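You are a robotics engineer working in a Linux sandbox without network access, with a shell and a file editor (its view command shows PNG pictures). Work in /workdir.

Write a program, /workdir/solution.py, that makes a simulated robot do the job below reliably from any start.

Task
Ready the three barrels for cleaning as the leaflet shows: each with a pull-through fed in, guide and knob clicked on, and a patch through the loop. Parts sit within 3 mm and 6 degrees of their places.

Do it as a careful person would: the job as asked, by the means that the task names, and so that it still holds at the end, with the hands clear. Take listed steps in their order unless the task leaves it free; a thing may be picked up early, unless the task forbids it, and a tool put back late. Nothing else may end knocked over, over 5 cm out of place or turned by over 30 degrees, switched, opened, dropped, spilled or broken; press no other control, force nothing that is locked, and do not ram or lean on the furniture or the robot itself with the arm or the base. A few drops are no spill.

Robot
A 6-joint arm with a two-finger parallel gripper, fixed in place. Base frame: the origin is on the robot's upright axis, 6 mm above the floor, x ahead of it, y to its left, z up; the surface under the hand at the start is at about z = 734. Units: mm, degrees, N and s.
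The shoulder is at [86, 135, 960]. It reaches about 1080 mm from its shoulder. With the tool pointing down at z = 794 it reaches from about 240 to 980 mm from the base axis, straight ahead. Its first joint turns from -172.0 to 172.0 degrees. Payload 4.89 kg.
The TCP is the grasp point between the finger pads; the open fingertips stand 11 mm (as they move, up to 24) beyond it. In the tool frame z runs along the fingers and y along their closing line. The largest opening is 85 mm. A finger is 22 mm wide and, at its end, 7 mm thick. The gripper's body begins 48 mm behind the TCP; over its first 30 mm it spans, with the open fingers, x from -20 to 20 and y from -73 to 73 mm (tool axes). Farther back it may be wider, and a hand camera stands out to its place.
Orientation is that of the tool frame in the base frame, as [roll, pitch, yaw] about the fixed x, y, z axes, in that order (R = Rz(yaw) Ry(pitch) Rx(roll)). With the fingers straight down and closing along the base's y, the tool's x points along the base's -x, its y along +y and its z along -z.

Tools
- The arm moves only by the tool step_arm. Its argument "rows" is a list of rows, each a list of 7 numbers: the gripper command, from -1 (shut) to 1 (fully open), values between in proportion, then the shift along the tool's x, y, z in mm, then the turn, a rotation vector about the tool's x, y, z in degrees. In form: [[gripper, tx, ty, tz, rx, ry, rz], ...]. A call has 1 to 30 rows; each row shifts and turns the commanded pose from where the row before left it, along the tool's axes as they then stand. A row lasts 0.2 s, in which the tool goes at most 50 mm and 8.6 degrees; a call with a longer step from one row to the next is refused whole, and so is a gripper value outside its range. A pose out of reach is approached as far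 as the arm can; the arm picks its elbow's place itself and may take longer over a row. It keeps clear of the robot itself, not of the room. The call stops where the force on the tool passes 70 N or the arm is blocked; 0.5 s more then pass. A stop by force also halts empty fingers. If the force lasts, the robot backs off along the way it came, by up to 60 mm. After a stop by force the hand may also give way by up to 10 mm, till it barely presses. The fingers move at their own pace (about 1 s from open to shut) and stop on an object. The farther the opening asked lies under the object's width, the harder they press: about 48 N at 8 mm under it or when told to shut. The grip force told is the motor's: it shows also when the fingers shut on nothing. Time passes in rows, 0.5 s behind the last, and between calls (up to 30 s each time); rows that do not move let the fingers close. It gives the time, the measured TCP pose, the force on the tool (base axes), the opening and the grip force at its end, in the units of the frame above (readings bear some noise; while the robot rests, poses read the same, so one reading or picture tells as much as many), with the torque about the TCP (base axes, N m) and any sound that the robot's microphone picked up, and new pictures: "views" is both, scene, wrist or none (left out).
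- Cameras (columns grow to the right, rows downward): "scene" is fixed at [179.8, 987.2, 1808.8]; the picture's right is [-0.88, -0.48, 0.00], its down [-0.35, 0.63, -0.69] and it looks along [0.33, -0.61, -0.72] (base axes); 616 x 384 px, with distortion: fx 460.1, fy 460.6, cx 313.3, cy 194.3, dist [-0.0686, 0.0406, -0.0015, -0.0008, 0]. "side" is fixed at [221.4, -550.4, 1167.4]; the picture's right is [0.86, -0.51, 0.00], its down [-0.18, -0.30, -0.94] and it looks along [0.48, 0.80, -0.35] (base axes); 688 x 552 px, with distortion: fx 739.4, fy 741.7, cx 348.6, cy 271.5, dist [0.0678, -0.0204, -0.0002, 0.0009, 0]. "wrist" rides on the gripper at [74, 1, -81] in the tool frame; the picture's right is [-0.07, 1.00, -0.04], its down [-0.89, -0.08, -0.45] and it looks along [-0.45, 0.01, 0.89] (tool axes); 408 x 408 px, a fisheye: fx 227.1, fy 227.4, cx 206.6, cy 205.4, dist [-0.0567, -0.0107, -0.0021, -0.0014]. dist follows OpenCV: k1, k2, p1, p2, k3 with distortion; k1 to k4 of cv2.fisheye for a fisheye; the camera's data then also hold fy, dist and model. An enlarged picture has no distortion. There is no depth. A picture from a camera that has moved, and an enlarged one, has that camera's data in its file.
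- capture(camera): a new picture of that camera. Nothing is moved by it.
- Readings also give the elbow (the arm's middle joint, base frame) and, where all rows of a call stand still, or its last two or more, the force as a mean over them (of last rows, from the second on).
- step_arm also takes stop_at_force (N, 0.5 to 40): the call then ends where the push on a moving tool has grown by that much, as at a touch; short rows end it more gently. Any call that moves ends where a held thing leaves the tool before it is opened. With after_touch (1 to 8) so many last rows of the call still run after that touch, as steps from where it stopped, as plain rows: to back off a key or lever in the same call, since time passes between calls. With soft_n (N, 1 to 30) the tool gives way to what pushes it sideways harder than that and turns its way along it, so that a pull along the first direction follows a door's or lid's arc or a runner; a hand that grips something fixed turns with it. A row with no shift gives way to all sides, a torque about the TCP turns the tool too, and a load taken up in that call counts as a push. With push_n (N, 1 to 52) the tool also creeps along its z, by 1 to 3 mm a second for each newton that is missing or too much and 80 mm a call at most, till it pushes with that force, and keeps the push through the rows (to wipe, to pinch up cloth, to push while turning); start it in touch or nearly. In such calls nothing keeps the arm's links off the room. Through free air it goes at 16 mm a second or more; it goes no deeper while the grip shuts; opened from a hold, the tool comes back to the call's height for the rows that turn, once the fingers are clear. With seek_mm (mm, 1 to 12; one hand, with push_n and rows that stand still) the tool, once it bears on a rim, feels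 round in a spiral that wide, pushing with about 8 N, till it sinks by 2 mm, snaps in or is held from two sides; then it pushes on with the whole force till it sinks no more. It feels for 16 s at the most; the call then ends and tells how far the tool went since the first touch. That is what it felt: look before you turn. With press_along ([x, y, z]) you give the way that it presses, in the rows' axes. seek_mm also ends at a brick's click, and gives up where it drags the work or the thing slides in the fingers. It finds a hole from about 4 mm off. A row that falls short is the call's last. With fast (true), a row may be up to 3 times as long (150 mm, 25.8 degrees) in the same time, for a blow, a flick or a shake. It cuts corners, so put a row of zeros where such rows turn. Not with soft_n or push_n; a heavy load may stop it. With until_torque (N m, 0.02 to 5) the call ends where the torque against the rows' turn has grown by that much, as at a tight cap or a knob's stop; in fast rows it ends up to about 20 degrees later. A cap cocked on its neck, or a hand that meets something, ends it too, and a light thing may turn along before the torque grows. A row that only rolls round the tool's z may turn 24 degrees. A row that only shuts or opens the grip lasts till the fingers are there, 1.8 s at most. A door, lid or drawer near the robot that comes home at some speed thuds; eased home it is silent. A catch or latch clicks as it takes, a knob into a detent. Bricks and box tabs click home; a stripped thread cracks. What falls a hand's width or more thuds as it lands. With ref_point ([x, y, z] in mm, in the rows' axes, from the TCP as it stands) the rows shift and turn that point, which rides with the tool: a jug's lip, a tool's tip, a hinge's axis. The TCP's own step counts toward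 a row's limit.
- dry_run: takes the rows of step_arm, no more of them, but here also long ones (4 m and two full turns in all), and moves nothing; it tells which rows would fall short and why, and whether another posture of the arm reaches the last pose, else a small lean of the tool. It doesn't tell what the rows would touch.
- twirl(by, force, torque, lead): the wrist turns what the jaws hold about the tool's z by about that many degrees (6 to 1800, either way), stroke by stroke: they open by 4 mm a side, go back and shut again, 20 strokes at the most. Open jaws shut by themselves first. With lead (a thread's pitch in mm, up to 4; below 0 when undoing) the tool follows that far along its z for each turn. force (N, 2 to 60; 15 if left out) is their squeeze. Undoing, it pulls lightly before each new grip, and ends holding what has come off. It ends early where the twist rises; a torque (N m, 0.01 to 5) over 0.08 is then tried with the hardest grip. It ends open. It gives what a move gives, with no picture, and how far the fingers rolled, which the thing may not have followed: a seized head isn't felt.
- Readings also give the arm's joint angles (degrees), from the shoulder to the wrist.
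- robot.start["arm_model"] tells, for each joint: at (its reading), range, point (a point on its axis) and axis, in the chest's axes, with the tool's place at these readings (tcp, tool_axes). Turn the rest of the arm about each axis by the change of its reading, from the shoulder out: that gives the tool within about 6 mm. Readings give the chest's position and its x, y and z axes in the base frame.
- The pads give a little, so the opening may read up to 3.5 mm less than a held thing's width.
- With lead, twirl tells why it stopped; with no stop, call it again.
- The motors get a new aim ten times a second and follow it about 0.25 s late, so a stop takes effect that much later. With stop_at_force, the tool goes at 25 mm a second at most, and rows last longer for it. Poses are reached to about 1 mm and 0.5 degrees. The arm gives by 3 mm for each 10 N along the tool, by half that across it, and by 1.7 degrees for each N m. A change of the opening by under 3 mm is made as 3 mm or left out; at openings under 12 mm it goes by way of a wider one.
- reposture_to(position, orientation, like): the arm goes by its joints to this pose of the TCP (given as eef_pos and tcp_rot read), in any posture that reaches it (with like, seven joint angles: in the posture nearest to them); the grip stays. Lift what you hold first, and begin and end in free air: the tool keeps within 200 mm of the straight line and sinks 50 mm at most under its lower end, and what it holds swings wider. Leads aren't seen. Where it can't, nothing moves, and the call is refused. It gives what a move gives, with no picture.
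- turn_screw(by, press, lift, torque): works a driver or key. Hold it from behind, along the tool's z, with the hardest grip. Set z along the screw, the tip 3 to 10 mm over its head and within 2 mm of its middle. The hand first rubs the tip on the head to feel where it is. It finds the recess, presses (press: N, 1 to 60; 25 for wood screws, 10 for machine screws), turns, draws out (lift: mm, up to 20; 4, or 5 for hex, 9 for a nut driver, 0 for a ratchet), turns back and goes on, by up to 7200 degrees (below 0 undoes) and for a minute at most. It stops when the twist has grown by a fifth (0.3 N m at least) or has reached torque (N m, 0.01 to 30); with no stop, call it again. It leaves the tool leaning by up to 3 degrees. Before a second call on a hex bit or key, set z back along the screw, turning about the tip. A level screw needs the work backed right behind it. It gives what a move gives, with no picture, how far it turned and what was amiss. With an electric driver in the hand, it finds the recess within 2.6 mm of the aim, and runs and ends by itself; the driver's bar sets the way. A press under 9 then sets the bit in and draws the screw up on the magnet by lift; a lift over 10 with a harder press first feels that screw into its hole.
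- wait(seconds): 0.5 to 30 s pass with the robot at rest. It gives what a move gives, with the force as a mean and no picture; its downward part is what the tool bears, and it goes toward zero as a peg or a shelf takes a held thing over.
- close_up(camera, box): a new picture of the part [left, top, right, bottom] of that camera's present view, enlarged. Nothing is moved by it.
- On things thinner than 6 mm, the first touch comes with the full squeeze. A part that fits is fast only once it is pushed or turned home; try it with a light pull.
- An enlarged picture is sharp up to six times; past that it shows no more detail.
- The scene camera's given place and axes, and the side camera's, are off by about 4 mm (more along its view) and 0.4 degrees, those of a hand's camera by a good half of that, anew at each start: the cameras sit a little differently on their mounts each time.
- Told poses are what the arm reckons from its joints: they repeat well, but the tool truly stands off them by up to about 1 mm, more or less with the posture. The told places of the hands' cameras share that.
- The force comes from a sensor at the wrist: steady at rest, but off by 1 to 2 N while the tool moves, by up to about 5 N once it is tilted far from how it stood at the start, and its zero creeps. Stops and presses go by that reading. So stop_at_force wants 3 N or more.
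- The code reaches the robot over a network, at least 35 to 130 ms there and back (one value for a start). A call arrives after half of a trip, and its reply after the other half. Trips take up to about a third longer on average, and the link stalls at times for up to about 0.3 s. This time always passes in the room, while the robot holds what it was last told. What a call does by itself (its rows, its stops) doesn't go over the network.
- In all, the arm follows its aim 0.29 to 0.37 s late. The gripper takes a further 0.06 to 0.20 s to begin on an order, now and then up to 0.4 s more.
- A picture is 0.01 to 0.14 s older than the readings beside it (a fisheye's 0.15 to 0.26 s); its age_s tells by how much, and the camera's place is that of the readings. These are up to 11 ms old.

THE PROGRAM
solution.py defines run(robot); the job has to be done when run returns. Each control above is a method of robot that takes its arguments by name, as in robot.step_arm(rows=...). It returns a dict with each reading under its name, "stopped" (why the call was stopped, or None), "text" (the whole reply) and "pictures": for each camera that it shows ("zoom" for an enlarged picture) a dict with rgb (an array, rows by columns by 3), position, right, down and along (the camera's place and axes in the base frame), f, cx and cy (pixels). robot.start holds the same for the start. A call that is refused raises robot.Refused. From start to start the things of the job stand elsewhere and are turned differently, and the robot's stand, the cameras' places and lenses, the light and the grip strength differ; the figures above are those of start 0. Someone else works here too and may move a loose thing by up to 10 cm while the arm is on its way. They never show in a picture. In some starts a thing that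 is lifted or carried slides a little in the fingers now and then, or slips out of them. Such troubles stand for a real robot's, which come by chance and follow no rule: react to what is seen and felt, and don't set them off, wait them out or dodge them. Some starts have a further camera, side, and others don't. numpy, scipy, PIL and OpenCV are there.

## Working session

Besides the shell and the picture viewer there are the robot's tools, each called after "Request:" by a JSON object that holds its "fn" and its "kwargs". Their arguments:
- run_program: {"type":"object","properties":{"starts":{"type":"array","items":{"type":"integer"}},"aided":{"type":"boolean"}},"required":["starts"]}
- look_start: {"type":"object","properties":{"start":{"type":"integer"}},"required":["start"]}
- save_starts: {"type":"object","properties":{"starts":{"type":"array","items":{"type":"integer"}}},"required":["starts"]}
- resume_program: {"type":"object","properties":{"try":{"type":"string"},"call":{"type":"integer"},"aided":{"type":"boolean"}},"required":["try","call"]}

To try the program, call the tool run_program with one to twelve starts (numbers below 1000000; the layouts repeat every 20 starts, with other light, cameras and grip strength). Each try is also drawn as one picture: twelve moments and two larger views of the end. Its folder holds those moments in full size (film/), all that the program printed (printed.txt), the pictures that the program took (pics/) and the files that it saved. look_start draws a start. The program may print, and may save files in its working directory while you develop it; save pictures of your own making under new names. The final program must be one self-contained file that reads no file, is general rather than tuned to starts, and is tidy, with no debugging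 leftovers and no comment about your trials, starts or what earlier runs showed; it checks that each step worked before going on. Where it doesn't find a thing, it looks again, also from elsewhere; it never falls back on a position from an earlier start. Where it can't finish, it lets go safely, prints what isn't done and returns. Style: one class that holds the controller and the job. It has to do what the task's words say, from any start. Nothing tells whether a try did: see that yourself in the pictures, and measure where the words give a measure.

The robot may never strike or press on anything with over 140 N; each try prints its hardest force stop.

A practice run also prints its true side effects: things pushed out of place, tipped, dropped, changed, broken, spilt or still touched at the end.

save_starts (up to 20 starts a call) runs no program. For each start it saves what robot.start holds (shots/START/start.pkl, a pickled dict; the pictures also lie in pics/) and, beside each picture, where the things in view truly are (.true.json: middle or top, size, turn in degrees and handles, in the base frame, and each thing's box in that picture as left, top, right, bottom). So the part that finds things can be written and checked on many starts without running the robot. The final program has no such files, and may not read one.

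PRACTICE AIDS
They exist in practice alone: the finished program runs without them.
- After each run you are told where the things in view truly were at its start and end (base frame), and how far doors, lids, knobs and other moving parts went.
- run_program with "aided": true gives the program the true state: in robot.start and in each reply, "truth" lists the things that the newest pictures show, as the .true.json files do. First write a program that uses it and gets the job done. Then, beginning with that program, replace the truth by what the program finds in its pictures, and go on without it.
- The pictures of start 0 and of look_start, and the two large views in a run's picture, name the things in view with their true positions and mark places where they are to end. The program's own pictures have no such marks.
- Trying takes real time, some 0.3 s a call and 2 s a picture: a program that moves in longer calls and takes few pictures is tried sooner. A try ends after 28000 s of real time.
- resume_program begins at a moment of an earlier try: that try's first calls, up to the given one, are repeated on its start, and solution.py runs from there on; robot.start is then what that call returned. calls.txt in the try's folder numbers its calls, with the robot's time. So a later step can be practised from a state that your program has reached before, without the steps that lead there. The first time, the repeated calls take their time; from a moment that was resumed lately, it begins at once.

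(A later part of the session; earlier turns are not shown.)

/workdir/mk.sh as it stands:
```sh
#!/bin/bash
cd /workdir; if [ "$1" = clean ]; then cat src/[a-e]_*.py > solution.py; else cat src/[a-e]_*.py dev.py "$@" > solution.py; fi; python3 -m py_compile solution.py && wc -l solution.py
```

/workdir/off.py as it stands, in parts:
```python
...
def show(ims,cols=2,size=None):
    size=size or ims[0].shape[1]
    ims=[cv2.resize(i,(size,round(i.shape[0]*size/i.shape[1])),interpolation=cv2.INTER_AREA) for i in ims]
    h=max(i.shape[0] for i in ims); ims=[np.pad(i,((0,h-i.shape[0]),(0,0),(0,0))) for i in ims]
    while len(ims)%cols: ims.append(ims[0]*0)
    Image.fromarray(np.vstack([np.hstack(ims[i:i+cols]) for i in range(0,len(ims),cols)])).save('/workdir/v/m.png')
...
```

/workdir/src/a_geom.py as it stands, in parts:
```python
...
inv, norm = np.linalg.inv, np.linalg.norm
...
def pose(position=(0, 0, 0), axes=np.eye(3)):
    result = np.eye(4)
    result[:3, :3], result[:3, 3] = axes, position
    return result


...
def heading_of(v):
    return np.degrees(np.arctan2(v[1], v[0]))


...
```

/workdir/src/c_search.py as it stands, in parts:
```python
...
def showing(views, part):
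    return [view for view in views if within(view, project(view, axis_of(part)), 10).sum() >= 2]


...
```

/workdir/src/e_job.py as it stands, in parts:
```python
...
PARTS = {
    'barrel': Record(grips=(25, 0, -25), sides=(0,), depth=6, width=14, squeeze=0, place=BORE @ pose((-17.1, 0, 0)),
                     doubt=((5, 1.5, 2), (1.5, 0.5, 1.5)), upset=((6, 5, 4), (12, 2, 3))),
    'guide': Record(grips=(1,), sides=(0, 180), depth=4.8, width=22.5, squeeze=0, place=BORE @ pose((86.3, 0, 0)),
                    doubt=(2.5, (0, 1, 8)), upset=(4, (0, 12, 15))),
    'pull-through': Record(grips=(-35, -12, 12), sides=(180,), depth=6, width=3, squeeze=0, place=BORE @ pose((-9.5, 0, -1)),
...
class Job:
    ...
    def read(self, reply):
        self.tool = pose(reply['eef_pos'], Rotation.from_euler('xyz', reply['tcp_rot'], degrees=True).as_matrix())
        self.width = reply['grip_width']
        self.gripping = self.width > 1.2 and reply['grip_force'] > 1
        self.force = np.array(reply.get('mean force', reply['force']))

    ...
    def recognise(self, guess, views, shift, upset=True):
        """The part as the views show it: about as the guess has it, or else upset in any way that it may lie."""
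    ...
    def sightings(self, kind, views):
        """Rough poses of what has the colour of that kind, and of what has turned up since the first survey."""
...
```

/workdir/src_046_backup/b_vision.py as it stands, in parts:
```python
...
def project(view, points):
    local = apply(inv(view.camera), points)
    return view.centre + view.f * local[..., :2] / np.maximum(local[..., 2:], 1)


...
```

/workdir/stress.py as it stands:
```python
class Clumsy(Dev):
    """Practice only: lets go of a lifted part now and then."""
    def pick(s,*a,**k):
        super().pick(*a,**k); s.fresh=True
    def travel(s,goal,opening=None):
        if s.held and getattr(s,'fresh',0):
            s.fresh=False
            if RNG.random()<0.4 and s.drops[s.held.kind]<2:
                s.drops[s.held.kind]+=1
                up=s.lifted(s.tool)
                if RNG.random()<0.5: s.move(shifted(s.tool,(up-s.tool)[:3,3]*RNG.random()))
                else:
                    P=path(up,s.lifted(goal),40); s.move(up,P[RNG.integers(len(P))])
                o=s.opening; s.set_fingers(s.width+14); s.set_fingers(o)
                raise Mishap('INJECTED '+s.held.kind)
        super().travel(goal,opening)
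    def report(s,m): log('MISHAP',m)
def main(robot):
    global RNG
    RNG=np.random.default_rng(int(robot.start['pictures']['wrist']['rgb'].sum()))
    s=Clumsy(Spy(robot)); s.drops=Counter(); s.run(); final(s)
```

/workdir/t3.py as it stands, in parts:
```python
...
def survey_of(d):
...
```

```bash
cd /workdir && ./mk.sh && cat dev.py | head -150
```

```text
1719 solution.py


# ================================================================ development harness
import pickle, time, traceback, os
np.set_printoptions(precision=1, suppress=True, linewidth=200)
NAMES={'stand':'cleaning stand','barrel':'pistol barrel','pull-through':'pull-through','guide':'bore guide','knob':'pull knob','patch':'rolled patch'}
LOG=open('log.txt','w'); MOV=open('moves.txt','w'); DEV=Record(calls=0,pics=0,truth=None,n=0,clock=0,fits=[],cands=[],rev=[],drop=None)
def log(*a):
    print('%3d %4.0f'%(DEV.calls,DEV.clock),*a,file=LOG,flush=True)
class Spy:
    def __init__(s,r): s.r=r; s.start=r.start; s.Refused=r.Refused
    def __getattr__(s,n):
        def f(**k):
            o=getattr(s.r,n)(**k); DEV.calls+=1; DEV.clock=o.get('clock',DEV.clock); DEV.last=o
            if o.get('truth'): DEV.truth=o['truth']
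            if n=='close_up': DEV.pics+=1
            if 'joint angles' in o:
                T=pose(o['eef_pos'],Rotation.from_euler('xyz',o['tcp_rot'],degrees=True).as_matrix()); a=arm_state(T); j=o['joint angles']
                if abs(a.roll-j[-1])>3 or abs(a.swivel-j[0])>3: log('   IK?',j,a)
            if 'eef_pos' in o: print(DEV.calls,o['eef_pos'],o['tcp_rot'],'F',o.get('mean force',o['force']),'M',o['moment'],'w',o['grip_width'],o['grip_force'],len(k.get('rows',[])),k.get('stop_at_force',''),file=MOV,flush=True)
            if o.get('stopped'): log('   STOP',o['stopped'][:60],'of',len(k.get('rows',[])),o['force'])
            for l in o['text'].split('\n'):
                if 'heard' in l or 'short' in l: log('   ',l[:150],o['force'])
            return o
        return f
_view_of=view_of
def view_of(picture,camera,blockers):
    v=_view_of(picture,camera,blockers); v.rgb=picture['rgb']; return v
_fit=fit
def fit(sightings,spread):
    q,m=_fit(sightings,spread); DEV.fits.append((m,sightings(q))); return q,m
def sheet(name,pairs):
    ims=[]
    for part,v in pairs:
        im=v.rgb.copy(); p,t=visible_edges(part,v)
        for u in np.rint(project(v,apply(frame_of(part),p))).astype(int): im[u[1],u[0]]=(255,0,255)
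        ims.append(cv2.resize(im,(408,408)))
    DEV.n+=1; f='d%03d_%s'%(DEV.n,name)
    if ims: cv2.imwrite(f+'.png',np.hstack(ims)[...,::-1])
    lite=lambda t:(t.kind,t.pose,t.scale)
    pickle.dump([(lite(p),dict(rgb=cv2.imencode('.png',v.rgb)[1],f=v.f,cx=v.centre[0],cy=v.centre[1]),v.camera,[lite(b)+(2*b.shape.solids[b.kind=='hand'].frame[1,3]-7.5,) for b in v.blockers if b.name is not p.name]) for p,v in pairs],open(f+'.pkl','wb'))
    return f
def err(p):
    T=[t for t in DEV.truth or [] if t['name']==NAMES[p.kind]]
    if not T: return ''
    c=apply(frame_of(p),{'barrel':(0,0,-5),'pull-through':(18,0,0),'stand':(0,0,24.5)}.get(p.kind,(0,0,0)))
    return 'err %s'%min((c-t['centre'] for t in T),key=norm)
def short(P): return '%s %s'%(P[:3,3],turn_vector(P[:3,:3]))
class Dev(Job):
    def find_stand(s):
        r=super().find_stand(); log('stand',short(s.stand.pose),'%.3f %.2f'%(s.stand.scale,s.stand.match)); return r
    def calibrate(s):
        DEV.fits=[]; m=s.mount
        try: super().calibrate()
        finally: log('calib',short(s.stand.pose),'%.3f'%s.scale,'%.2f %.2f'%(DEV.fits[0][0],max(f[0] for f in DEV.fits[1:])),short(inv(m)@s.mount),err(s.stand),sheet('cal',DEV.fits[0][1]+max(DEV.fits[1:],key=lambda f:f[0])[1]))
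    def take_stock(s,kinds,*a,**k):
        super().take_stock(kinds,*a,**k)
        for kind in kinds: log('stock',kind,*['%s %.2f'%(p.pose[:3,3],p.match) for p in s.loose if p.kind==kind])
    def inspect(s,part,*a,**k):
        DEV.fits=[]; r=super().inspect(part,*a,**k); m,pr=max(DEV.fits,key=lambda f:f[0]); p=r or (pr[0][0] if pr else part)
        log('glance' if k.get('afar') else 'inspect',part.kind,p.pose[:3,3],'%.2f/%d'%(r.match if r else -m,len(DEV.fits)),'by',short(inv(part.pose)@p.pose),err(p),sheet('ins',pr)); return r
    def follow_stand(s,lane,x):
        DEV.fits=[]; P=s.stand.pose; r=super().follow_stand(lane,x)
        log(' lane',r,*['%.2f'%f[0] for f in DEV.fits],short(inv(P)@s.stand.pose),*(['barrel',(inv(s.goal('barrel',lane))@s.placed['barrel',lane].pose)[:2,3]] if ('barrel',lane) in s.placed else []),sheet('lane',sum((f[1] for f in DEV.fits[-2:]),[]))); return r
    def see_rod(s,lane,low,*a):
        DEV.fits=[]; r=super().see_rod(lane,low,*a); m,pr=max(DEV.fits,key=lambda f:f[0]); E=s.error_of(ROD,lane)
        log(' tip' if low<0 else ' loop',r,'%.2f'%m,E[:3,3],'roll %.0f'%roll_of(E),err(s.placed[ROD,lane]),'knob %s'%(inv(s.goal('knob',lane))@s.carried(s.tool).pose)[:3,3] if s.held else '',sheet('rod',pr)); return r
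    def see_neck(s,lane):
        r=super().see_neck(lane); v,p,b=DEV.neck; im=v.rgb.copy(); cv2.drawMarker(im,tuple(np.rint(project(v,p)).astype(int).tolist()),(255,0,255),0,9); DEV.n+=1; f='d%03d_neck'%DEV.n; cv2.imwrite(f+'.png',im[...,::-1])
        log(' neck %.1f'%r,err(s.placed[ROD,lane]),'knob %s'%(inv(s.goal('knob',lane))@s.carried(s.tool).pose)[:3,3] if s.held else '',(b[::20]*10).round().astype(int),f); return r
    def see_knob(s,lane):
        r=super().see_knob(lane); log(' knob depth %.1f'%r,'%.2f'%s.placed['knob',lane].match,short(s.error_of('knob',lane))); return r
    def review(s):
        DEV.rev=[]; n=len(s.done); super().review(); log('REVIEW',n,'->',len(s.done),*['%d/%.1f'%(100*a,b) for a,b in DEV.rev])
    def lay_open(s,part): log(' lay_open'); return super().lay_open(part)
    def report(s,m): log('MISHAP',m); print(DEV.calls,m)
    def confirm(s,kind,lane):
        super().confirm(kind,lane); log('AT',kind,lane,short(s.error_of(kind,lane)))
    def see_held(s,in_hand,*a):
        DEV.fits=[]; R=super().see_held(in_hand,*a); r=R.in_hand; wide=a[0][0]>1
        log(' wide' if wide else ' held','%.2f'%R.match,'SLID' if R.moved and a[0][1]>1 else '','w',s.width,(r-in_hand)[:3,3],turn_vector(r[:3,:3]@in_hand[:3,:3].T),err(s.carried(s.tool)),'' if wide else sheet('held',DEV.fits[0][1])); return R
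    def plan_grasp(s,part,goal,**k):
        t=time.process_time(); g=super().plan_grasp(part,goal,**k)
        if g is None: log(' no grasp for roll %.0f -> %.0f  %.1fs'%(roll_of(part.pose),roll_of(goal),time.process_time()-t)); return g
        r=part.pose@g.on_part; log(' grasp','ENDS'*g.by_ends,(inv(r)@part.pose)[:3,3],'tilt %.0f j6 %.0f room %.1f open %.0f back %.1f roll %.0f -> %.0f  %.1fs'%(tilt_of(r),arm_state(r).roll,s.room(r,g.opening),g.opening,g.back,roll_of(part.pose),roll_of(goal),time.process_time()-t)); return g
    def install(s,kind,lane):
        log('=====',kind,lane)
        lite=lambda t:(t.kind,t.pose,t.scale)
        pickle.dump(dict(mount=s.mount,white=s.white,opening=s.opening,lens=s.lens,stand=lite(s.stand),loose=[lite(p) for p in s.loose],placed={k:lite(p) for k,p in s.placed.items()},done=s.done,laid_out=[lite(p) for p in s.laid_out]),open('state%d.pkl'%DEV.calls,'wb'))
        return super().install(kind,lane)
def resumed(robot,path):
    S=pickle.load(open('/workdir/runs/'+path,'rb')); r=Spy(robot); r.start=dict(r.start); r.start['pictures']={'wrist':S['lens']}
    if 'eef_pos' not in r.start: r.start.update({k:v for k,v in r.wait(seconds=0.5).items() if k!='pictures'})
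    s=Dev(r); s.mount,s.white,s.opening=S['mount'],S['white'],S['opening']
    s.stand=thing(*S['stand']); s.loose=[changed(thing(*p),match=.8) for p in S['loose']]; s.placed={k:thing(*p) for k,p in S['placed'].items()}
    s.done=S.get('done',set(s.placed)); import glob; d=os.path.dirname('/workdir/runs/'+path)
    s.laid_out=[thing(*p) for p in S.get('laid_out') or pickle.load(open(min(glob.glob(d+'/state*'),key=lambda f:int(f.split('state')[1][:-4])),'rb'))['loose']]
    return s
def truth(s,*kinds):
    s.robot.capture(camera='scene')
    return [np.array([*t['centre'],t['turn'] if 'turn' in t else 0]) for k in kinds for t in DEV.truth if t['name']==NAMES[k]]
def main(robot):
    s=Dev(Spy(robot)); s.run(); final(s)
def final(s):
    T=[t for c in ('scene','wrist') for t in s.robot.capture(camera=c).get('truth') or []]; pickle.dump((T,s.scale),open('final.pkl','wb'))
def run(robot):
    t=time.time()
    try: main(robot)
    except Exception as e: log(traceback.format_exc()); print('EXC',repr(e))
    print('calls',DEV.calls,'pics',DEV.pics,'real %.0f cpu %.0f'%(time.time()-t,time.process_time()))
```

Request:
{"fn": "run_program", "kwargs": {"starts": [100,101,102,103,104,105,106,107,109,110,111,112]}}

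```text
start 100: the program ran to its end; ended at 59 s after 35 calls; force stops 0; side effects: none; picture: runs/049_start100/film.png
truly, at the start (base frame, mm): cleaning stand middle [753.0, 162.0, 758.0], turned -103.0 degrees; pistol barrel middle [667.0, 471.0, 757.0], turned -86.0 degrees; pull-through middle [557.0, 161.0, 757.0], turned 1.0 degrees; rolled patch middle [569.0, -37.0, 768.0], turned -85.0 degrees; pistol barrel middle [710.0, 472.0, 757.0], turned -92.0 degrees; pull-through middle [585.0, 161.0, 757.0], turned -179.0 degrees; rolled patch middle [588.0, -95.0, 768.0], turned 24.0 degrees; pistol barrel middle [772.0, 492.0, 757.0], turned -84.0 degrees; pull-through middle [616.0, 162.0, 757.0], turned 1.0 degrees; rolled patch middle [611.0, -145.0, 768.0], turned 24.0 degrees; bore guide middle [657.0, -105.0, 753.0], turned -81.0 degrees; pull knob middle [578.0, 479.0, 754.0], turned 124.0 degrees; bore guide middle [707.0, -97.0, 753.0], turned -81.0 degrees; pull knob middle [570.0, 423.0, 754.0], turned 170.0 degrees; bore guide middle [757.0, -89.0, 753.0], turned -81.0 degrees; pull knob middle [561.0, 366.0, 754.0], turned 170.0 degrees
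truly, at the end (base frame, mm): cleaning stand middle [753.0, 162.0, 758.0], turned -103.0 degrees; pistol barrel middle [667.0, 471.0, 757.0], turned -86.0 degrees; pull-through middle [557.0, 161.0, 757.0], turned 1.0 degrees; rolled patch middle [569.0, -37.0, 768.0], turned -85.0 degrees; pistol barrel middle [710.0, 472.0, 757.0], turned -92.0 degrees; pull-through middle [585.0, 161.0, 757.0], turned -179.0 degrees; rolled patch middle [588.0, -95.0, 768.0], turned 24.0 degrees; pistol barrel middle [772.0, 492.0, 757.0], turned -84.0 degrees; pull-through middle [616.0, 162.0, 757.0], turned 1.0 degrees; rolled patch middle [611.0, -145.0, 768.0], turned 24.0 degrees; bore guide middle [657.0, -105.0, 753.0], turned -81.0 degrees; pull knob middle [578.0, 479.0, 754.0], turned 124.0 degrees; bore guide middle [707.0, -97.0, 753.0], turned -81.0 degrees; pull knob middle [570.0, 423.0, 754.0], turned 170.0 degrees; bore guide middle [757.0, -89.0, 753.0], turned -81.0 degrees; pull knob middle [561.0, 366.0, 754.0], turned 170.0 degrees
EXC AttributeError("'types.SimpleNamespace' object has no attribute 'by_ends'")
calls 35 pics 19 real 95 cpu 19

start 101: the program ran to its end; ended at 61 s after 35 calls; force stops 0; side effects: none; picture: runs/049_start101/film.png
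truly, at the start (base frame, mm): cleaning stand middle [815.0, 237.0, 762.0], turned -90.0 degrees; pistol barrel middle [763.0, 555.0, 761.0], turned -98.0 degrees; pull-through middle [655.0, 202.0, 761.0], turned 2.0 degrees; rolled patch middle [643.0, 11.0, 771.0], turned -120.0 degrees; pistol barrel middle [812.0, 548.0, 761.0], turned -98.0 degrees; pull-through middle [684.0, 203.0, 761.0], turned 2.0 degrees; rolled patch middle [641.0, -27.0, 771.0], turned -168.0 degrees; pistol barrel middle [861.0, 541.0, 761.0], turned -98.0 degrees; pull-through middle [712.0, 204.0, 761.0], turned 2.0 degrees; rolled patch middle [643.0, -67.0, 771.0], turned 56.0 degrees; bore guide middle [734.0, -115.0, 756.0], turned 120.0 degrees; pull knob middle [622.0, 560.0, 757.0], turned 179.0 degrees; bore guide middle [781.0, -88.0, 756.0], turned 120.0 degrees; pull knob middle [621.0, 516.0, 757.0], turned 179.0 degrees; bore guide middle [829.0, -60.0, 756.0], turned 120.0 degrees; pull knob middle [620.0, 433.0, 757.0], turned 179.0 degrees
truly, at the end (base frame, mm): cleaning stand middle [815.0, 237.0, 762.0], turned -90.0 degrees; pistol barrel middle [763.0, 555.0, 761.0], turned -98.0 degrees; pull-through middle [655.0, 202.0, 761.0], turned 2.0 degrees; rolled patch middle [643.0, 11.0, 771.0], turned -120.0 degrees; pistol barrel middle [812.0, 548.0, 761.0], turned -98.0 degrees; pull-through middle [684.0, 203.0, 761.0], turned 2.0 degrees; rolled patch middle [641.0, -27.0, 771.0], turned -168.0 degrees; pistol barrel middle [861.0, 541.0, 761.0], turned -98.0 degrees; pull-through middle [712.0, 204.0, 761.0], turned 2.0 degrees; rolled patch middle [643.0, -67.0, 771.0], turned 56.0 degrees; bore guide middle [734.0, -115.0, 756.0], turned 120.0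 degrees; pull knob middle [622.0, 560.0, 757.0], turned 179.0 degrees; bore guide middle [781.0, -88.0, 756.0], turned 120.0 degrees; pull knob middle [621.0, 516.0, 757.0], turned 179.0 degrees; bore guide middle [829.0, -60.0, 756.0], turned 120.0 degrees; pull knob middle [620.0, 433.0, 757.0], turned 179.0 degrees
EXC AttributeError("'types.SimpleNamespace' object has no attribute 'by_ends'")
calls 35 pics 19 real 83 cpu 19

start 102: the program ran to its end; ended at 80 s after 35 calls; force stops 0; side effects: none; picture: runs/049_start102/film.png
truly, at the start (base frame, mm): cleaning stand middle [841.0, 234.0, 756.0], turned -91.0 degrees; pistol barrel middle [811.0, 560.0, 755.0], turned -92.0 degrees; pull-through middle [663.0, 246.0, 756.0], turned -179.0 degrees; rolled patch middle [708.0, -11.0, 767.0], turned -132.0 degrees; pistol barrel middle [872.0, 544.0, 755.0], turned -88.0 degrees; pull-through middle [696.0, 247.0, 756.0], turned 1.0 degrees; rolled patch middle [709.0, -35.0, 767.0], turned 89.0 degrees; pistol barrel middle [923.0, 557.0, 755.0], turned -92.0 degrees; pull-through middle [729.0, 247.0, 756.0], turned 1.0 degrees; rolled patch middle [726.0, -96.0, 767.0], turned -158.0 degrees; bore guide middle [659.0, 584.0, 749.0], turned -168.0 degrees; pull knob middle [798.0, -38.0, 752.0], turned 18.0 degrees; bore guide middle [670.0, 529.0, 749.0], turned -168.0 degrees; pull knob middle [855.0, -29.0, 752.0], turned 100.0 degrees; bore guide middle [681.0, 474.0, 749.0], turned -168.0 degrees; pull knob middle [912.0, -21.0, 752.0], turned 100.0 degrees
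truly, at the end (base frame, mm): cleaning stand middle [841.0, 234.0, 756.0], turned -91.0 degrees; pistol barrel middle [811.0, 560.0, 755.0], turned -92.0 degrees; pull-through middle [663.0, 246.0, 756.0], turned -179.0 degrees; rolled patch middle [708.0, -11.0, 767.0], turned -132.0 degrees; pistol barrel middle [872.0, 544.0, 755.0], turned -88.0 degrees; pull-through middle [696.0, 247.0, 756.0], turned 1.0 degrees; rolled patch middle [709.0, -35.0, 767.0], turned 89.0 degrees; pistol barrel middle [923.0, 557.0, 755.0], turned -92.0 degrees; pull-through middle [729.0, 247.0, 756.0], turned 1.0 degrees; rolled patch middle [726.0, -96.0, 767.0], turned -158.0 degrees; bore guide middle [659.0, 584.0, 749.0], turned -168.0 degrees; pull knob middle [798.0, -38.0, 752.0], turned 18.0 degrees; bore guide middle [670.0, 529.0, 749.0], turned -168.0 degrees; pull knob middle [855.0, -29.0, 752.0], turned 100.0 degrees; bore guide middle [681.0, 474.0, 749.0], turned -168.0 degrees; pull knob middle [912.0, -21.0, 752.0], turned 100.0 degrees
EXC AttributeError("'types.SimpleNamespace' object has no attribute 'by_ends'")
calls 35 pics 19 real 180 cpu 89

start 103: the program ran to its end; ended at 62 s after 35 calls; force stops 0; side effects: none; picture: runs/049_start103/film.png
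truly, at the start (base frame, mm): cleaning stand middle [792.0, 230.0, 766.0], turned -79.0 degrees; pistol barrel middle [688.0, 510.0, 764.0], turned -76.0 degrees; pull-through middle [606.0, 156.0, 765.0], turned 2.0 degrees; rolled patch middle [697.0, -60.0, 775.0], turned 39.0 degrees; pistol barrel middle [735.0, 522.0, 764.0], turned -76.0 degrees; pull-through middle [635.0, 157.0, 765.0], turned 2.0 degrees; rolled patch middle [698.0, -84.0, 775.0], turned 176.0 degrees; pistol barrel middle [783.0, 533.0, 764.0], turned -76.0 degrees; pull-through middle [663.0, 158.0, 765.0], turned 2.0 degrees; rolled patch middle [695.0, -141.0, 775.0], turned -44.0 degrees; bore guide middle [813.0, -119.0, 761.0], turned 84.0 degrees; pull knob middle [611.0, 551.0, 762.0], turned -177.0 degrees; bore guide middle [866.0, -105.0, 760.0], turned -81.0 degrees; pull knob middle [614.0, 488.0, 762.0], turned -177.0 degrees; bore guide middle [920.0, -96.0, 760.0], turned -81.0 degrees; pull knob middle [617.0, 426.0, 762.0], turned -177.0 degrees
truly, at the end (base frame, mm): cleaning stand middle [792.0, 230.0, 766.0], turned -79.0 degrees; pistol barrel middle [688.0, 510.0, 764.0], turned -76.0 degrees; pull-through middle [606.0, 156.0, 765.0], turned 2.0 degrees; rolled patch middle [697.0, -60.0, 775.0], turned 39.0 degrees; pistol barrel middle [735.0, 522.0, 764.0], turned -76.0 degrees; pull-through middle [635.0, 157.0, 765.0], turned 2.0 degrees; rolled patch middle [698.0, -84.0, 775.0], turned 176.0 degrees; pistol barrel middle [783.0, 533.0, 764.0], turned -76.0 degrees; pull-through middle [663.0, 158.0, 765.0], turned 2.0 degrees; rolled patch middle [695.0, -141.0, 775.0], turned -44.0 degrees; bore guide middle [813.0, -119.0, 761.0], turned 84.0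 degrees; pull knob middle [611.0, 551.0, 762.0], turned -177.0 degrees; bore guide middle [866.0, -105.0, 760.0], turned -81.0 degrees; pull knob middle [614.0, 488.0, 762.0], turned -177.0 degrees; bore guide middle [920.0, -96.0, 760.0], turned -81.0 degrees; pull knob middle [617.0, 426.0, 762.0], turned -177.0 degrees
EXC AttributeError("'types.SimpleNamespace' object has no attribute 'by_ends'")
calls 35 pics 19 real 102 cpu 19

start 104: the program ran to its end; ended at 59 s after 35 calls; force stops 0; side effects: none; picture: runs/049_start104/film.png
truly, at the start (base frame, mm): cleaning stand middle [860.0, 193.0, 761.0], turned -82.0 degrees; pistol barrel middle [827.0, 490.0, 760.0], turned -75.0 degrees; pull-through middle [683.0, 161.0, 761.0], turned 176.0 degrees; rolled patch middle [705.0, -62.0, 771.0], turned -66.0 degrees; pistol barrel middle [874.0, 503.0, 760.0], turned -75.0 degrees; pull-through middle [711.0, 159.0, 761.0], turned 176.0 degrees; rolled patch middle [662.0, -109.0, 771.0], turned 178.0 degrees; pistol barrel middle [921.0, 515.0, 760.0], turned -75.0 degrees; pull-through middle [740.0, 157.0, 761.0], turned -4.0 degrees; rolled patch middle [692.0, -125.0, 771.0], turned 16.0 degrees; bore guide middle [708.0, 616.0, 757.0], turned 8.0 degrees; pull knob middle [777.0, -114.0, 758.0], turned 124.0 degrees; bore guide middle [716.0, 562.0, 757.0], turned 6.0 degrees; pull knob middle [828.0, -81.0, 758.0], turned 124.0 degrees; bore guide middle [723.0, 509.0, 757.0], turned 8.0 degrees; pull knob middle [878.0, -48.0, 758.0], turned 124.0 degrees
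truly, at the end (base frame, mm): cleaning stand middle [860.0, 193.0, 761.0], turned -82.0 degrees; pistol barrel middle [827.0, 490.0, 760.0], turned -75.0 degrees; pull-through middle [683.0, 161.0, 761.0], turned 176.0 degrees; rolled patch middle [705.0, -62.0, 771.0], turned -66.0 degrees; pistol barrel middle [874.0, 503.0, 760.0], turned -75.0 degrees; pull-through middle [711.0, 159.0, 761.0], turned 176.0 degrees; rolled patch middle [662.0, -109.0, 771.0], turned 178.0 degrees; pistol barrel middle [921.0, 515.0, 760.0], turned -75.0 degrees; pull-through middle [740.0, 157.0, 761.0], turned -4.0 degrees; rolled patch middle [692.0, -125.0, 771.0], turned 16.0 degrees; bore guide middle [708.0, 616.0, 757.0], turned 8.0 degrees; pull knob middle [777.0, -114.0, 758.0], turned 124.0 degrees; bore guide middle [716.0, 562.0, 757.0], turned 6.0 degrees; pull knob middle [828.0, -81.0, 758.0], turned 124.0 degrees; bore guide middle [723.0, 509.0, 757.0], turned 8.0 degrees; pull knob middle [878.0, -48.0, 758.0], turned 124.0 degrees
EXC AttributeError("'types.SimpleNamespace' object has no attribute 'by_ends'")
calls 35 pics 19 real 94 cpu 17

start 105: the program ran to its end; ended at 57 s after 35 calls; force stops 0; side effects: none; picture: runs/049_start105/film.png
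truly, at the start (base frame, mm): cleaning stand middle [843.0, 253.0, 774.0], turned -83.0 degrees; pistol barrel middle [801.0, 574.0, 773.0], turned -88.0 degrees; pull-through middle [657.0, 264.0, 774.0], turned -177.0 degrees; rolled patch middle [666.0, 67.0, 785.0], turned 42.0 degrees; pistol barrel middle [855.0, 576.0, 773.0], turned -88.0 degrees; pull-through middle [690.0, 265.0, 774.0], turned 3.0 degrees; rolled patch middle [648.0, 8.0, 785.0], turned 19.0 degrees; pistol barrel middle [910.0, 577.0, 773.0], turned -88.0 degrees; pull-through middle [721.0, 267.0, 774.0], turned 3.0 degrees; rolled patch middle [663.0, -34.0, 785.0], turned -168.0 degrees; bore guide middle [751.0, -86.0, 769.0], turned -76.0 degrees; pull knob middle [685.0, 611.0, 769.0], turned -1.0 degrees; bore guide middle [682.0, 499.0, 769.0], turned -157.0 degrees; pull knob middle [683.0, 555.0, 769.0], turned -1.0 degrees; bore guide middle [848.0, -43.0, 769.0], turned -56.0 degrees; pull knob middle [800.0, -64.0, 769.0], turned 115.0 degrees
truly, at the end (base frame, mm): cleaning stand middle [843.0, 253.0, 774.0], turned -83.0 degrees; pistol barrel middle [801.0, 574.0, 773.0], turned -88.0 degrees; pull-through middle [657.0, 264.0, 774.0], turned -177.0 degrees; rolled patch middle [666.0, 67.0, 785.0], turned 42.0 degrees; pistol barrel middle [855.0, 576.0, 773.0], turned -88.0 degrees; pull-through middle [690.0, 265.0, 774.0], turned 3.0 degrees; rolled patch middle [648.0, 8.0, 785.0], turned 19.0 degrees; pistol barrel middle [910.0, 577.0, 773.0], turned -88.0 degrees; pull-through middle [721.0, 267.0, 774.0], turned 3.0 degrees; rolled patch middle [663.0, -34.0, 785.0], turned -168.0 degrees; bore guide middle [751.0, -86.0, 769.0], turned -76.0 degrees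; pull knob middle [685.0, 611.0, 769.0], turned -1.0 degrees; bore guide middle [682.0, 499.0, 769.0], turned -157.0 degrees; pull knob middle [683.0, 555.0, 769.0], turned -1.0 degrees; bore guide middle [848.0, -43.0, 769.0], turned -56.0 degrees; pull knob middle [800.0, -64.0, 769.0], turned 115.0 degrees
EXC AttributeError("'types.SimpleNamespace' object has no attribute 'by_ends'")
calls 35 pics 19 real 65 cpu 15

start 106: the program ran to its end; ended at 58 s after 35 calls; force stops 0; side effects: none; picture: runs/049_start106/film.png
truly, at the start (base frame, mm): cleaning stand middle [841.0, 208.0, 757.0], turned -92.0 degrees; pistol barrel middle [739.0, 525.0, 756.0], turned -87.0 degrees; pull-through middle [654.0, 209.0, 756.0], turned 3.0 degrees; rolled patch middle [695.0, -40.0, 768.0], turned -76.0 degrees; pistol barrel middle [794.0, 527.0, 756.0], turned -87.0 degrees; pull-through middle [685.0, 211.0, 756.0], turned 3.0 degrees; rolled patch middle [712.0, -111.0, 768.0], turned 2.0 degrees; pistol barrel middle [849.0, 530.0, 756.0], turned -87.0 degrees; pull-through middle [717.0, 213.0, 756.0], turned 3.0 degrees; rolled patch middle [724.0, -159.0, 768.0], turned -23.0 degrees; bore guide middle [615.0, 558.0, 751.0], turned -174.0 degrees; pull knob middle [836.0, -28.0, 751.0], turned -79.0 degrees; bore guide middle [621.0, 509.0, 751.0], turned -173.0 degrees; pull knob middle [892.0, -16.0, 751.0], turned -79.0 degrees; bore guide middle [627.0, 459.0, 751.0], turned -172.0 degrees; pull knob middle [949.0, -4.0, 751.0], turned -79.0 degrees
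truly, at the end (base frame, mm): cleaning stand middle [841.0, 208.0, 757.0], turned -92.0 degrees; pistol barrel middle [739.0, 525.0, 756.0], turned -87.0 degrees; pull-through middle [654.0, 209.0, 756.0], turned 3.0 degrees; rolled patch middle [695.0, -40.0, 768.0], turned -76.0 degrees; pistol barrel middle [794.0, 527.0, 756.0], turned -87.0 degrees; pull-through middle [685.0, 211.0, 756.0], turned 3.0 degrees; rolled patch middle [712.0, -111.0, 768.0], turned 2.0 degrees; pistol barrel middle [849.0, 530.0, 756.0], turned -87.0 degrees; pull-through middle [717.0, 213.0, 756.0], turned 3.0 degrees; rolled patch middle [724.0, -159.0, 768.0], turned -23.0 degrees; bore guide middle [615.0, 558.0, 751.0], turned -174.0 degrees; pull knob middle [836.0, -28.0, 751.0], turned -79.0 degrees; bore guide middle [621.0, 509.0, 751.0], turned -173.0 degrees; pull knob middle [892.0, -16.0, 751.0], turned -79.0 degrees; bore guide middle [627.0, 459.0, 751.0], turned -172.0 degrees; pull knob middle [949.0, -4.0, 751.0], turned -79.0 degrees
EXC AttributeError("'types.SimpleNamespace' object has no attribute 'by_ends'")
calls 35 pics 19 real 86 cpu 16

start 107: the program ran to its end; ended at 59 s after 35 calls; force stops 0; side effects: none; picture: runs/049_start107/film.png
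truly, at the start (base frame, mm): cleaning stand middle [792.0, 200.0, 767.0], turned -98.0 degrees; pistol barrel middle [693.0, 515.0, 766.0], turned -101.0 degrees; pull-through middle [570.0, 216.0, 766.0], turned 173.0 degrees; rolled patch middle [569.0, -43.0, 777.0], turned 18.0 degrees; pistol barrel middle [743.0, 505.0, 766.0], turned -101.0 degrees; pull-through middle [599.0, 212.0, 766.0], turned 173.0 degrees; rolled patch middle [551.0, -58.0, 777.0], turned -71.0 degrees; pistol barrel middle [793.0, 495.0, 766.0], turned -101.0 degrees; pull-through middle [629.0, 209.0, 766.0], turned -7.0 degrees; rolled patch middle [549.0, -98.0, 777.0], turned 18.0 degrees; bore guide middle [734.0, -80.0, 761.0], turned -87.0 degrees; pull knob middle [610.0, 576.0, 763.0], turned 179.0 degrees; bore guide middle [788.0, -77.0, 761.0], turned -87.0 degrees; pull knob middle [611.0, 519.0, 763.0], turned 65.0 degrees; bore guide middle [842.0, -74.0, 761.0], turned -87.0 degrees; pull knob middle [612.0, 462.0, 763.0], turned 179.0 degrees
truly, at the end (base frame, mm): cleaning stand middle [792.0, 200.0, 767.0], turned -98.0 degrees; pistol barrel middle [693.0, 515.0, 766.0], turned -101.0 degrees; pull-through middle [570.0, 216.0, 766.0], turned 173.0 degrees; rolled patch middle [569.0, -43.0, 777.0], turned 18.0 degrees; pistol barrel middle [743.0, 505.0, 766.0], turned -101.0 degrees; pull-through middle [599.0, 212.0, 766.0], turned 173.0 degrees; rolled patch middle [551.0, -58.0, 777.0], turned -71.0 degrees; pistol barrel middle [793.0, 495.0, 766.0], turned -101.0 degrees; pull-through middle [629.0, 209.0, 766.0], turned -7.0 degrees; rolled patch middle [549.0, -98.0, 777.0], turned 18.0 degrees; bore guide middle [734.0, -80.0, 761.0], turned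 -87.0 degrees; pull knob middle [610.0, 576.0, 763.0], turned 179.0 degrees; bore guide middle [788.0, -77.0, 761.0], turned -87.0 degrees; pull knob middle [611.0, 519.0, 763.0], turned 65.0 degrees; bore guide middle [842.0, -74.0, 761.0], turned -87.0 degrees; pull knob middle [612.0, 462.0, 763.0], turned 179.0 degrees
EXC AttributeError("'types.SimpleNamespace' object has no attribute 'by_ends'")
calls 35 pics 19 real 98 cpu 18

start 109: the program ran to its end; ended at 78 s after 35 calls; force stops 0; side effects: none; picture: runs/049_start109/film.png
truly, at the start (base frame, mm): cleaning stand middle [847.0, 223.0, 769.0], turned -84.0 degrees; pistol barrel middle [771.0, 581.0, 768.0], turned -80.0 degrees; pull-through middle [670.0, 235.0, 768.0], turned -180.0 degrees; rolled patch middle [736.0, 40.0, 778.0], turned 114.0 degrees; pistol barrel middle [820.0, 590.0, 768.0], turned -80.0 degrees; pull-through middle [699.0, 235.0, 768.0], turned 0.0 degrees; rolled patch middle [726.0, 16.0, 778.0], turned -121.0 degrees; pistol barrel middle [869.0, 598.0, 768.0], turned -80.0 degrees; pull-through middle [728.0, 235.0, 768.0], turned 0.0 degrees; rolled patch middle [709.0, -18.0, 778.0], turned 80.0 degrees; bore guide middle [816.0, -22.0, 763.0], turned -86.0 degrees; pull knob middle [687.0, 564.0, 765.0], turned -2.0 degrees; bore guide middle [871.0, -7.0, 763.0], turned -82.0 degrees; pull knob middle [684.0, 503.0, 765.0], turned -2.0 degrees; bore guide middle [926.0, 1.0, 763.0], turned -82.0 degrees; pull knob middle [682.0, 443.0, 765.0], turned -2.0 degrees
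truly, at the end (base frame, mm): cleaning stand middle [847.0, 223.0, 769.0], turned -84.0 degrees; pistol barrel middle [771.0, 581.0, 768.0], turned -80.0 degrees; pull-through middle [670.0, 235.0, 768.0], turned -180.0 degrees; rolled patch middle [736.0, 40.0, 778.0], turned 114.0 degrees; pistol barrel middle [820.0, 590.0, 768.0], turned -80.0 degrees; pull-through middle [699.0, 235.0, 768.0], turned 0.0 degrees; rolled patch middle [726.0, 16.0, 778.0], turned -121.0 degrees; pistol barrel middle [869.0, 598.0, 768.0], turned -80.0 degrees; pull-through middle [728.0, 235.0, 768.0], turned 0.0 degrees; rolled patch middle [709.0, -18.0, 778.0], turned 80.0 degrees; bore guide middle [816.0, -22.0, 763.0], turned -86.0 degrees; pull knob middle [687.0, 564.0, 765.0], turned -2.0 degrees; bore guide middle [871.0, -7.0, 763.0], turned -82.0 degrees; pull knob middle [684.0, 503.0, 765.0], turned -2.0 degrees; bore guide middle [926.0, 1.0, 763.0], turned -82.0 degrees; pull knob middle [682.0, 443.0, 765.0], turned -2.0 degrees
EXC AttributeError("'types.SimpleNamespace' object has no attribute 'by_ends'")
calls 35 pics 19 real 335 cpu 215

start 110: the program ran to its end; ended at 60 s after 35 calls; force stops 0; side effects: none; picture: runs/049_start110/film.png
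truly, at the start (base frame, mm): cleaning stand middle [834.0, 283.0, 766.0], turned -78.0 degrees; pistol barrel middle [732.0, 544.0, 765.0], turned -71.0 degrees; pull-through middle [661.0, 242.0, 765.0], turned -163.0 degrees; rolled patch middle [701.0, -14.0, 775.0], turned 15.0 degrees; pistol barrel middle [778.0, 560.0, 765.0], turned -71.0 degrees; pull-through middle [689.0, 250.0, 765.0], turned 17.0 degrees; rolled patch middle [721.0, -51.0, 775.0], turned 141.0 degrees; pistol barrel middle [823.0, 576.0, 765.0], turned -71.0 degrees; pull-through middle [716.0, 258.0, 765.0], turned 17.0 degrees; rolled patch middle [722.0, -84.0, 775.0], turned 119.0 degrees; bore guide middle [874.0, 22.0, 762.0], turned -97.0 degrees; pull knob middle [650.0, 651.0, 762.0], turned -19.0 degrees; bore guide middle [927.0, 16.0, 762.0], turned -97.0 degrees; pull knob middle [631.0, 594.0, 762.0], turned -19.0 degrees; bore guide middle [980.0, 10.0, 762.0], turned -97.0 degrees; pull knob middle [612.0, 537.0, 762.0], turned -19.0 degrees
truly, at the end (base frame, mm): cleaning stand middle [834.0, 283.0, 766.0], turned -78.0 degrees; pistol barrel middle [732.0, 544.0, 765.0], turned -71.0 degrees; pull-through middle [661.0, 242.0, 765.0], turned -163.0 degrees; rolled patch middle [701.0, -14.0, 775.0], turned 15.0 degrees; pistol barrel middle [778.0, 560.0, 765.0], turned -71.0 degrees; pull-through middle [689.0, 250.0, 765.0], turned 17.0 degrees; rolled patch middle [721.0, -51.0, 775.0], turned 141.0 degrees; pistol barrel middle [823.0, 576.0, 765.0], turned -71.0 degrees; pull-through middle [716.0, 258.0, 765.0], turned 17.0 degrees; rolled patch middle [722.0, -84.0, 775.0], turned 119.0 degrees; bore guide middle [874.0, 22.0, 762.0], turned -97.0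 degrees; pull knob middle [650.0, 651.0, 762.0], turned -19.0 degrees; bore guide middle [927.0, 16.0, 762.0], turned -97.0 degrees; pull knob middle [631.0, 594.0, 762.0], turned -19.0 degrees; bore guide middle [980.0, 10.0, 762.0], turned -97.0 degrees; pull knob middle [612.0, 537.0, 762.0], turned -19.0 degrees
EXC AttributeError("'types.SimpleNamespace' object has no attribute 'by_ends'")
calls 35 pics 19 real 69 cpu 17

start 111: the program ran to its end; ended at 62 s after 35 calls; force stops 0; side effects: none; picture: runs/049_start111/film.png
truly, at the start (base frame, mm): cleaning stand middle [806.0, 86.0, 759.0], turned -87.0 degrees; pistol barrel middle [780.0, 438.0, 758.0], turned -95.0 degrees; pull-through middle [612.0, 111.0, 759.0], turned -5.0 degrees; rolled patch middle [642.0, -135.0, 769.0], turned 179.0 degrees; pistol barrel middle [831.0, 446.0, 758.0], turned -94.0 degrees; pull-through middle [638.0, 108.0, 759.0], turned 175.0 degrees; rolled patch middle [686.0, -185.0, 769.0], turned -37.0 degrees; pistol barrel middle [879.0, 443.0, 758.0], turned -94.0 degrees; pull-through middle [667.0, 106.0, 759.0], turned -5.0 degrees; rolled patch middle [704.0, -215.0, 769.0], turned -151.0 degrees; bore guide middle [753.0, -171.0, 755.0], turned -118.0 degrees; pull knob middle [655.0, 503.0, 755.0], turned 175.0 degrees; bore guide middle [803.0, -162.0, 755.0], turned -80.0 degrees; pull knob middle [650.0, 453.0, 755.0], turned 173.0 degrees; bore guide middle [852.0, -153.0, 755.0], turned -170.0 degrees; pull knob middle [642.0, 389.0, 755.0], turned 173.0 degrees
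truly, at the end (base frame, mm): cleaning stand middle [806.0, 86.0, 759.0], turned -87.0 degrees; pistol barrel middle [780.0, 438.0, 758.0], turned -95.0 degrees; pull-through middle [612.0, 111.0, 759.0], turned -5.0 degrees; rolled patch middle [642.0, -135.0, 769.0], turned 179.0 degrees; pistol barrel middle [831.0, 446.0, 758.0], turned -94.0 degrees; pull-through middle [638.0, 108.0, 759.0], turned 175.0 degrees; rolled patch middle [686.0, -185.0, 769.0], turned -37.0 degrees; pistol barrel middle [879.0, 443.0, 758.0], turned -94.0 degrees; pull-through middle [667.0, 106.0, 759.0], turned -5.0 degrees; rolled patch middle [704.0, -215.0, 769.0], turned -151.0 degrees; bore guide middle [753.0, -171.0, 755.0], turned -118.0 degrees; pull knob middle [655.0, 503.0, 755.0], turned 175.0 degrees; bore guide middle [803.0, -162.0, 755.0], turned -80.0 degrees; pull knob middle [650.0, 453.0, 755.0], turned 173.0 degrees; bore guide middle [852.0, -153.0, 755.0], turned -170.0 degrees; pull knob middle [642.0, 389.0, 755.0], turned 173.0 degrees
EXC AttributeError("'types.SimpleNamespace' object has no attribute 'by_ends'")
calls 35 pics 19 real 94 cpu 18

start 112: the program ran to its end; ended at 60 s after 35 calls; force stops 0; side effects: none; picture: runs/049_start112/film.png
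truly, at the start (base frame, mm): cleaning stand middle [690.0, 241.0, 770.0], turned -91.0 degrees; pistol barrel middle [618.0, 516.0, 769.0], turned -85.0 degrees; pull-through middle [513.0, 247.0, 769.0], turned -171.0 degrees; rolled patch middle [559.0, -25.0, 780.0], turned 80.0 degrees; pistol barrel middle [667.0, 520.0, 769.0], turned -85.0 degrees; pull-through middle [542.0, 251.0, 769.0], turned 9.0 degrees; rolled patch middle [571.0, -61.0, 780.0], turned -138.0 degrees; pistol barrel middle [716.0, 524.0, 769.0], turned -85.0 degrees; pull-through middle [570.0, 255.0, 769.0], turned 9.0 degrees; rolled patch middle [568.0, -104.0, 780.0], turned -105.0 degrees; bore guide middle [635.0, 34.0, 766.0], turned 73.0 degrees; pull knob middle [480.0, 606.0, 765.0], turned 20.0 degrees; bore guide middle [687.0, 28.0, 766.0], turned 74.0 degrees; pull knob middle [502.0, 547.0, 765.0], turned 20.0 degrees; bore guide middle [739.0, 23.0, 766.0], turned 74.0 degrees; pull knob middle [523.0, 488.0, 765.0], turned 20.0 degrees
truly, at the end (base frame, mm): cleaning stand middle [690.0, 241.0, 770.0], turned -91.0 degrees; pistol barrel middle [618.0, 516.0, 769.0], turned -85.0 degrees; pull-through middle [513.0, 247.0, 769.0], turned -171.0 degrees; rolled patch middle [559.0, -25.0, 780.0], turned 80.0 degrees; pistol barrel middle [667.0, 520.0, 769.0], turned -85.0 degrees; pull-through middle [542.0, 251.0, 769.0], turned 9.0 degrees; rolled patch middle [571.0, -61.0, 780.0], turned -138.0 degrees; pistol barrel middle [716.0, 524.0, 769.0], turned -85.0 degrees; pull-through middle [570.0, 255.0, 769.0], turned 9.0 degrees; rolled patch middle [568.0, -104.0, 780.0], turned -105.0 degrees; bore guide middle [635.0, 34.0, 766.0], turned 73.0 degrees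; pull knob middle [480.0, 606.0, 765.0], turned 20.0 degrees; bore guide middle [687.0, 28.0, 766.0], turned 74.0 degrees; pull knob middle [502.0, 547.0, 765.0], turned 20.0 degrees; bore guide middle [739.0, 23.0, 766.0], turned 74.0 degrees; pull knob middle [523.0, 488.0, 765.0], turned 20.0 degrees
EXC AttributeError("'types.SimpleNamespace' object has no attribute 'by_ends'")
calls 35 pics 19 real 63 cpu 16
```

```bash
cd /workdir && sed -i "s/'ENDS'\*g.by_ends/'skew %.1f'%g.skew if g.skew else ''/" dev.py && grep -n "by_ends" dev.py stress.py src/* ; ./mk.sh; python -m pyflakes solution.py 2>&1 | head; for s in 102 109; do grep -v "^ *[0-9]* *[0-9]* *STOP" runs/049_start$s/log.txt | head -9 | cut -c1-220; done; grep -c glance runs/049*/log.txt | tr '\n' ' '
```

```text
1719 solution.py
python3.13: No module named pyflakes
 20   25 stand [843.  236.1 728.5] [ -0.   -0.  -91.1] 1.056 0.77
 29   41 calib [839.9 235.  729.5] [ -0.   -0.  -91.1] 1.057 0.83 0.94 [-0.  -2.7 -3.2] [-0.2 -0.1 -0.1]  d001_cal
 29   41 stock barrel [810.6 560.7 756.6] 0.82 [872.3 545.  756.8] 0.86 [998.5 220.2 781.9] 0.65
 29   41 stock guide [680.7 474.4 747.1] 0.88 [669.4 529.3 747.4] 0.89 [658.  584.  747.5] 0.87
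 29   41 stock pull-through [695.6 265.7 753.1] 0.81 [662.2 265.2 753.4] 0.81 [728.  266.4 753.6] 0.80
 29   41 stock knob [854.3 -28.7 748.6] 0.76 [797.8 -37.6 748.6] 0.78 [911.1 -19.8 749. ] 0.73
 29   41 stock patch [725.8 -95.6 762.5] 0.79 [708.3 -35.2 764.1] 0.77 [707.5 -11.  765.3] 0.76
 29   41 ===== barrel 52.9
 35   79 inspect barrel [810.5 560.8 758.4] 0.78/2 by [-0.2 -0.1  1.7] [ 1.3  0.  -0. ]  d002_ins
 20   21 stand [850.1 223.1 743. ] [  0.   0. -84.] 0.936 0.70
 29   40 calib [846.5 224.1 744.4] [  0.   0. -84.] 0.934 0.83 0.92 [-0.3 -2.8 -0.8] [ 0.   0.1 -0.1]  d001_cal
 29   40 stock barrel [771.2 581.4 769.4] 0.80 [819.9 589.4 770.2] 0.79 [744.  716.1 742.4] 0.53
 29   40 stock guide [870.3  -7.3 759.3] 0.79 [815.2 -21.8 760.6] 0.79 [924.6   0.5 761.7] 0.74
 29   40 stock pull-through [698.8 251.6 767. ] 0.73 [726.6 251.4 766. ] 0.68 [669.2 250.7 766.4] 0.74
 29   40 stock knob [681.3 441.8 762.6] 0.76 [686.6 562.5 761.8] 0.74 [683.6 502.1 762.5] 0.74
 29   40 stock patch [707.  -19.6 779.7] 0.77 [734.1  39.7 775.4] 0.73 [ 410.2 -178.   742.4] 0.88
 29   40 ===== barrel 52.9
 35   78 inspect barrel [771.1 581.6 770. ] 0.83/2 by [-0.2 -0.   0.6] [-2.4  0.1  0.2]  d002_ins
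runs/049_start100/log.txt:0 runs/049_start101/log.txt:0 runs/049_start102/log.txt:0 runs/049_start103/log.txt:0 runs/049_start104/log.txt:0 runs/049_start105/log.txt:0 runs/049_start106/log.txt:0 runs/049_start107/log.txt:0 runs/049_start109/log.txt:0 runs/049_start110/log.txt:0 runs/049_start111/log.txt:0 runs/049_start112/log.txt:0 
```

```bash
cd /workdir && cat > t10.py <<'EOF'
exec(open('t3.py').read().split("if __name__")[0])
ims=[]
for d,kind,xy in (('049_start102','barrel',(923,557)),('049_start109','barrel',(869,598)),('049_start109','patch',(726,16))):
    s,vs=survey_of('runs/'+d); s.first_views=None
    R=s.sightings(kind,vs)
    print(d,kind,xy,len(vs))
    for r in R:
        p=s.recognise(r,showing(vs,r),PARTS[kind].doubt[0],False)
        print('   ',r.pose[:2,3].round(),'%4.0f %.2f ->'%(heading_of(r.pose[:3,0]),r.score),p.pose[:3,3].round(),'%.2f'%p.match,len(showing(vs,r)))
    g=np.array([*xy,s.table+25])
    for v in sorted(vs,key=lambda v:norm(v.camera[:3,3]-g))[:2]:
        im=v.rgb.copy(); cv2.circle(im,tuple(np.rint(project(v,g)).astype(int).tolist()),12,(255,0,255),1); ims.append(im)
show(ims,3,450)
EOF
python t10.py
```

```text
049_start102 barrel (923, 557) 10
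    [738. 698.]  178 1.00 -> [736. 700. 757.] 0.32 2
    [812. 560.]   90 0.86 -> [811. 561. 757.] 0.82 2
    [920. 696.]  176 0.82 -> [919. 700. 761.] 0.35 2
    [452. -44.]   90 0.64 -> [451. -44. 758.] 0.22 2
    [874. 546.]   90 0.51 -> [873. 545. 757.] 0.86 2
    [696. 278.]   88 0.45 -> [696. 283. 755.] 0.38 5
    [661. 279.]   88 0.43 -> [656. 274. 755.] 0.41 5
    [760. -66.]   90 0.42 -> [760. -72. 754.] 0.31 5
    [ 877. -198.]   61 0.42 -> [ 877. -199.  759.] 0.31 2
    [1008.  202.]   77 0.41 -> [1007.  199.  760.] 0.41 3
049_start109 barrel (869, 598) 10
    [742. 702.]    4 1.00 -> [733. 701. 771.] 0.30 7
    [944. 710.]  179 0.72 -> [936. 712. 768.] 0.36 8
    [775. 582.]   99 0.66 -> [771. 582. 770.] 0.80 9
    [704. 519.]   89 0.58 -> [703. 527. 772.] 0.41 9
    [822. 590.]  102 0.46 -> [820. 590. 771.] 0.79 9
    [ 882. -218.]  136 0.43 -> [ 886. -219.  776.] 0.44 4
    [ 889. -258.]   50 0.43 -> [ 884. -262.  769.] 0.44 3
    [598. 674.]  106 0.43 -> [600. 677. 777.] 0.27 7
    [616. 706.]  171 0.37 -> [612. 706. 773.] 0.24 7
    [ 457. -166.]   93 0.37 -> [ 456. -158.  775.] 0.22 2
049_start109 patch (726, 16) 10
    [ 756. -356.]    0 1.00 -> [ 749. -357.  779.] 0.55 2
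    [763. 650.]  108 0.74 -> [762. 652. 750.] 0.60 8
    [865. 578.]    0 0.71 -> [863. 575. 779.] 0.36 9
    [757. 639.]    0 0.67 -> [754. 642. 779.] 0.59 7
    [ 744. -291.]    0 0.62 -> [ 755. -284.  782.] 0.42 2
    [810. 618.]    0 0.56 -> [814. 618. 786.] 0.45 9
    [706. -21.]    0 0.55 -> [707. -19. 779.] 0.77 5
    [878. 592.]   95 0.55 -> [876. 590. 752.] 0.53 9
    [412. -44.]    0 0.55 -> [419. -46. 780.] 0.48 2
    [400. -42.]    0 0.54 -> [400. -35. 754.] 0.39 2
```

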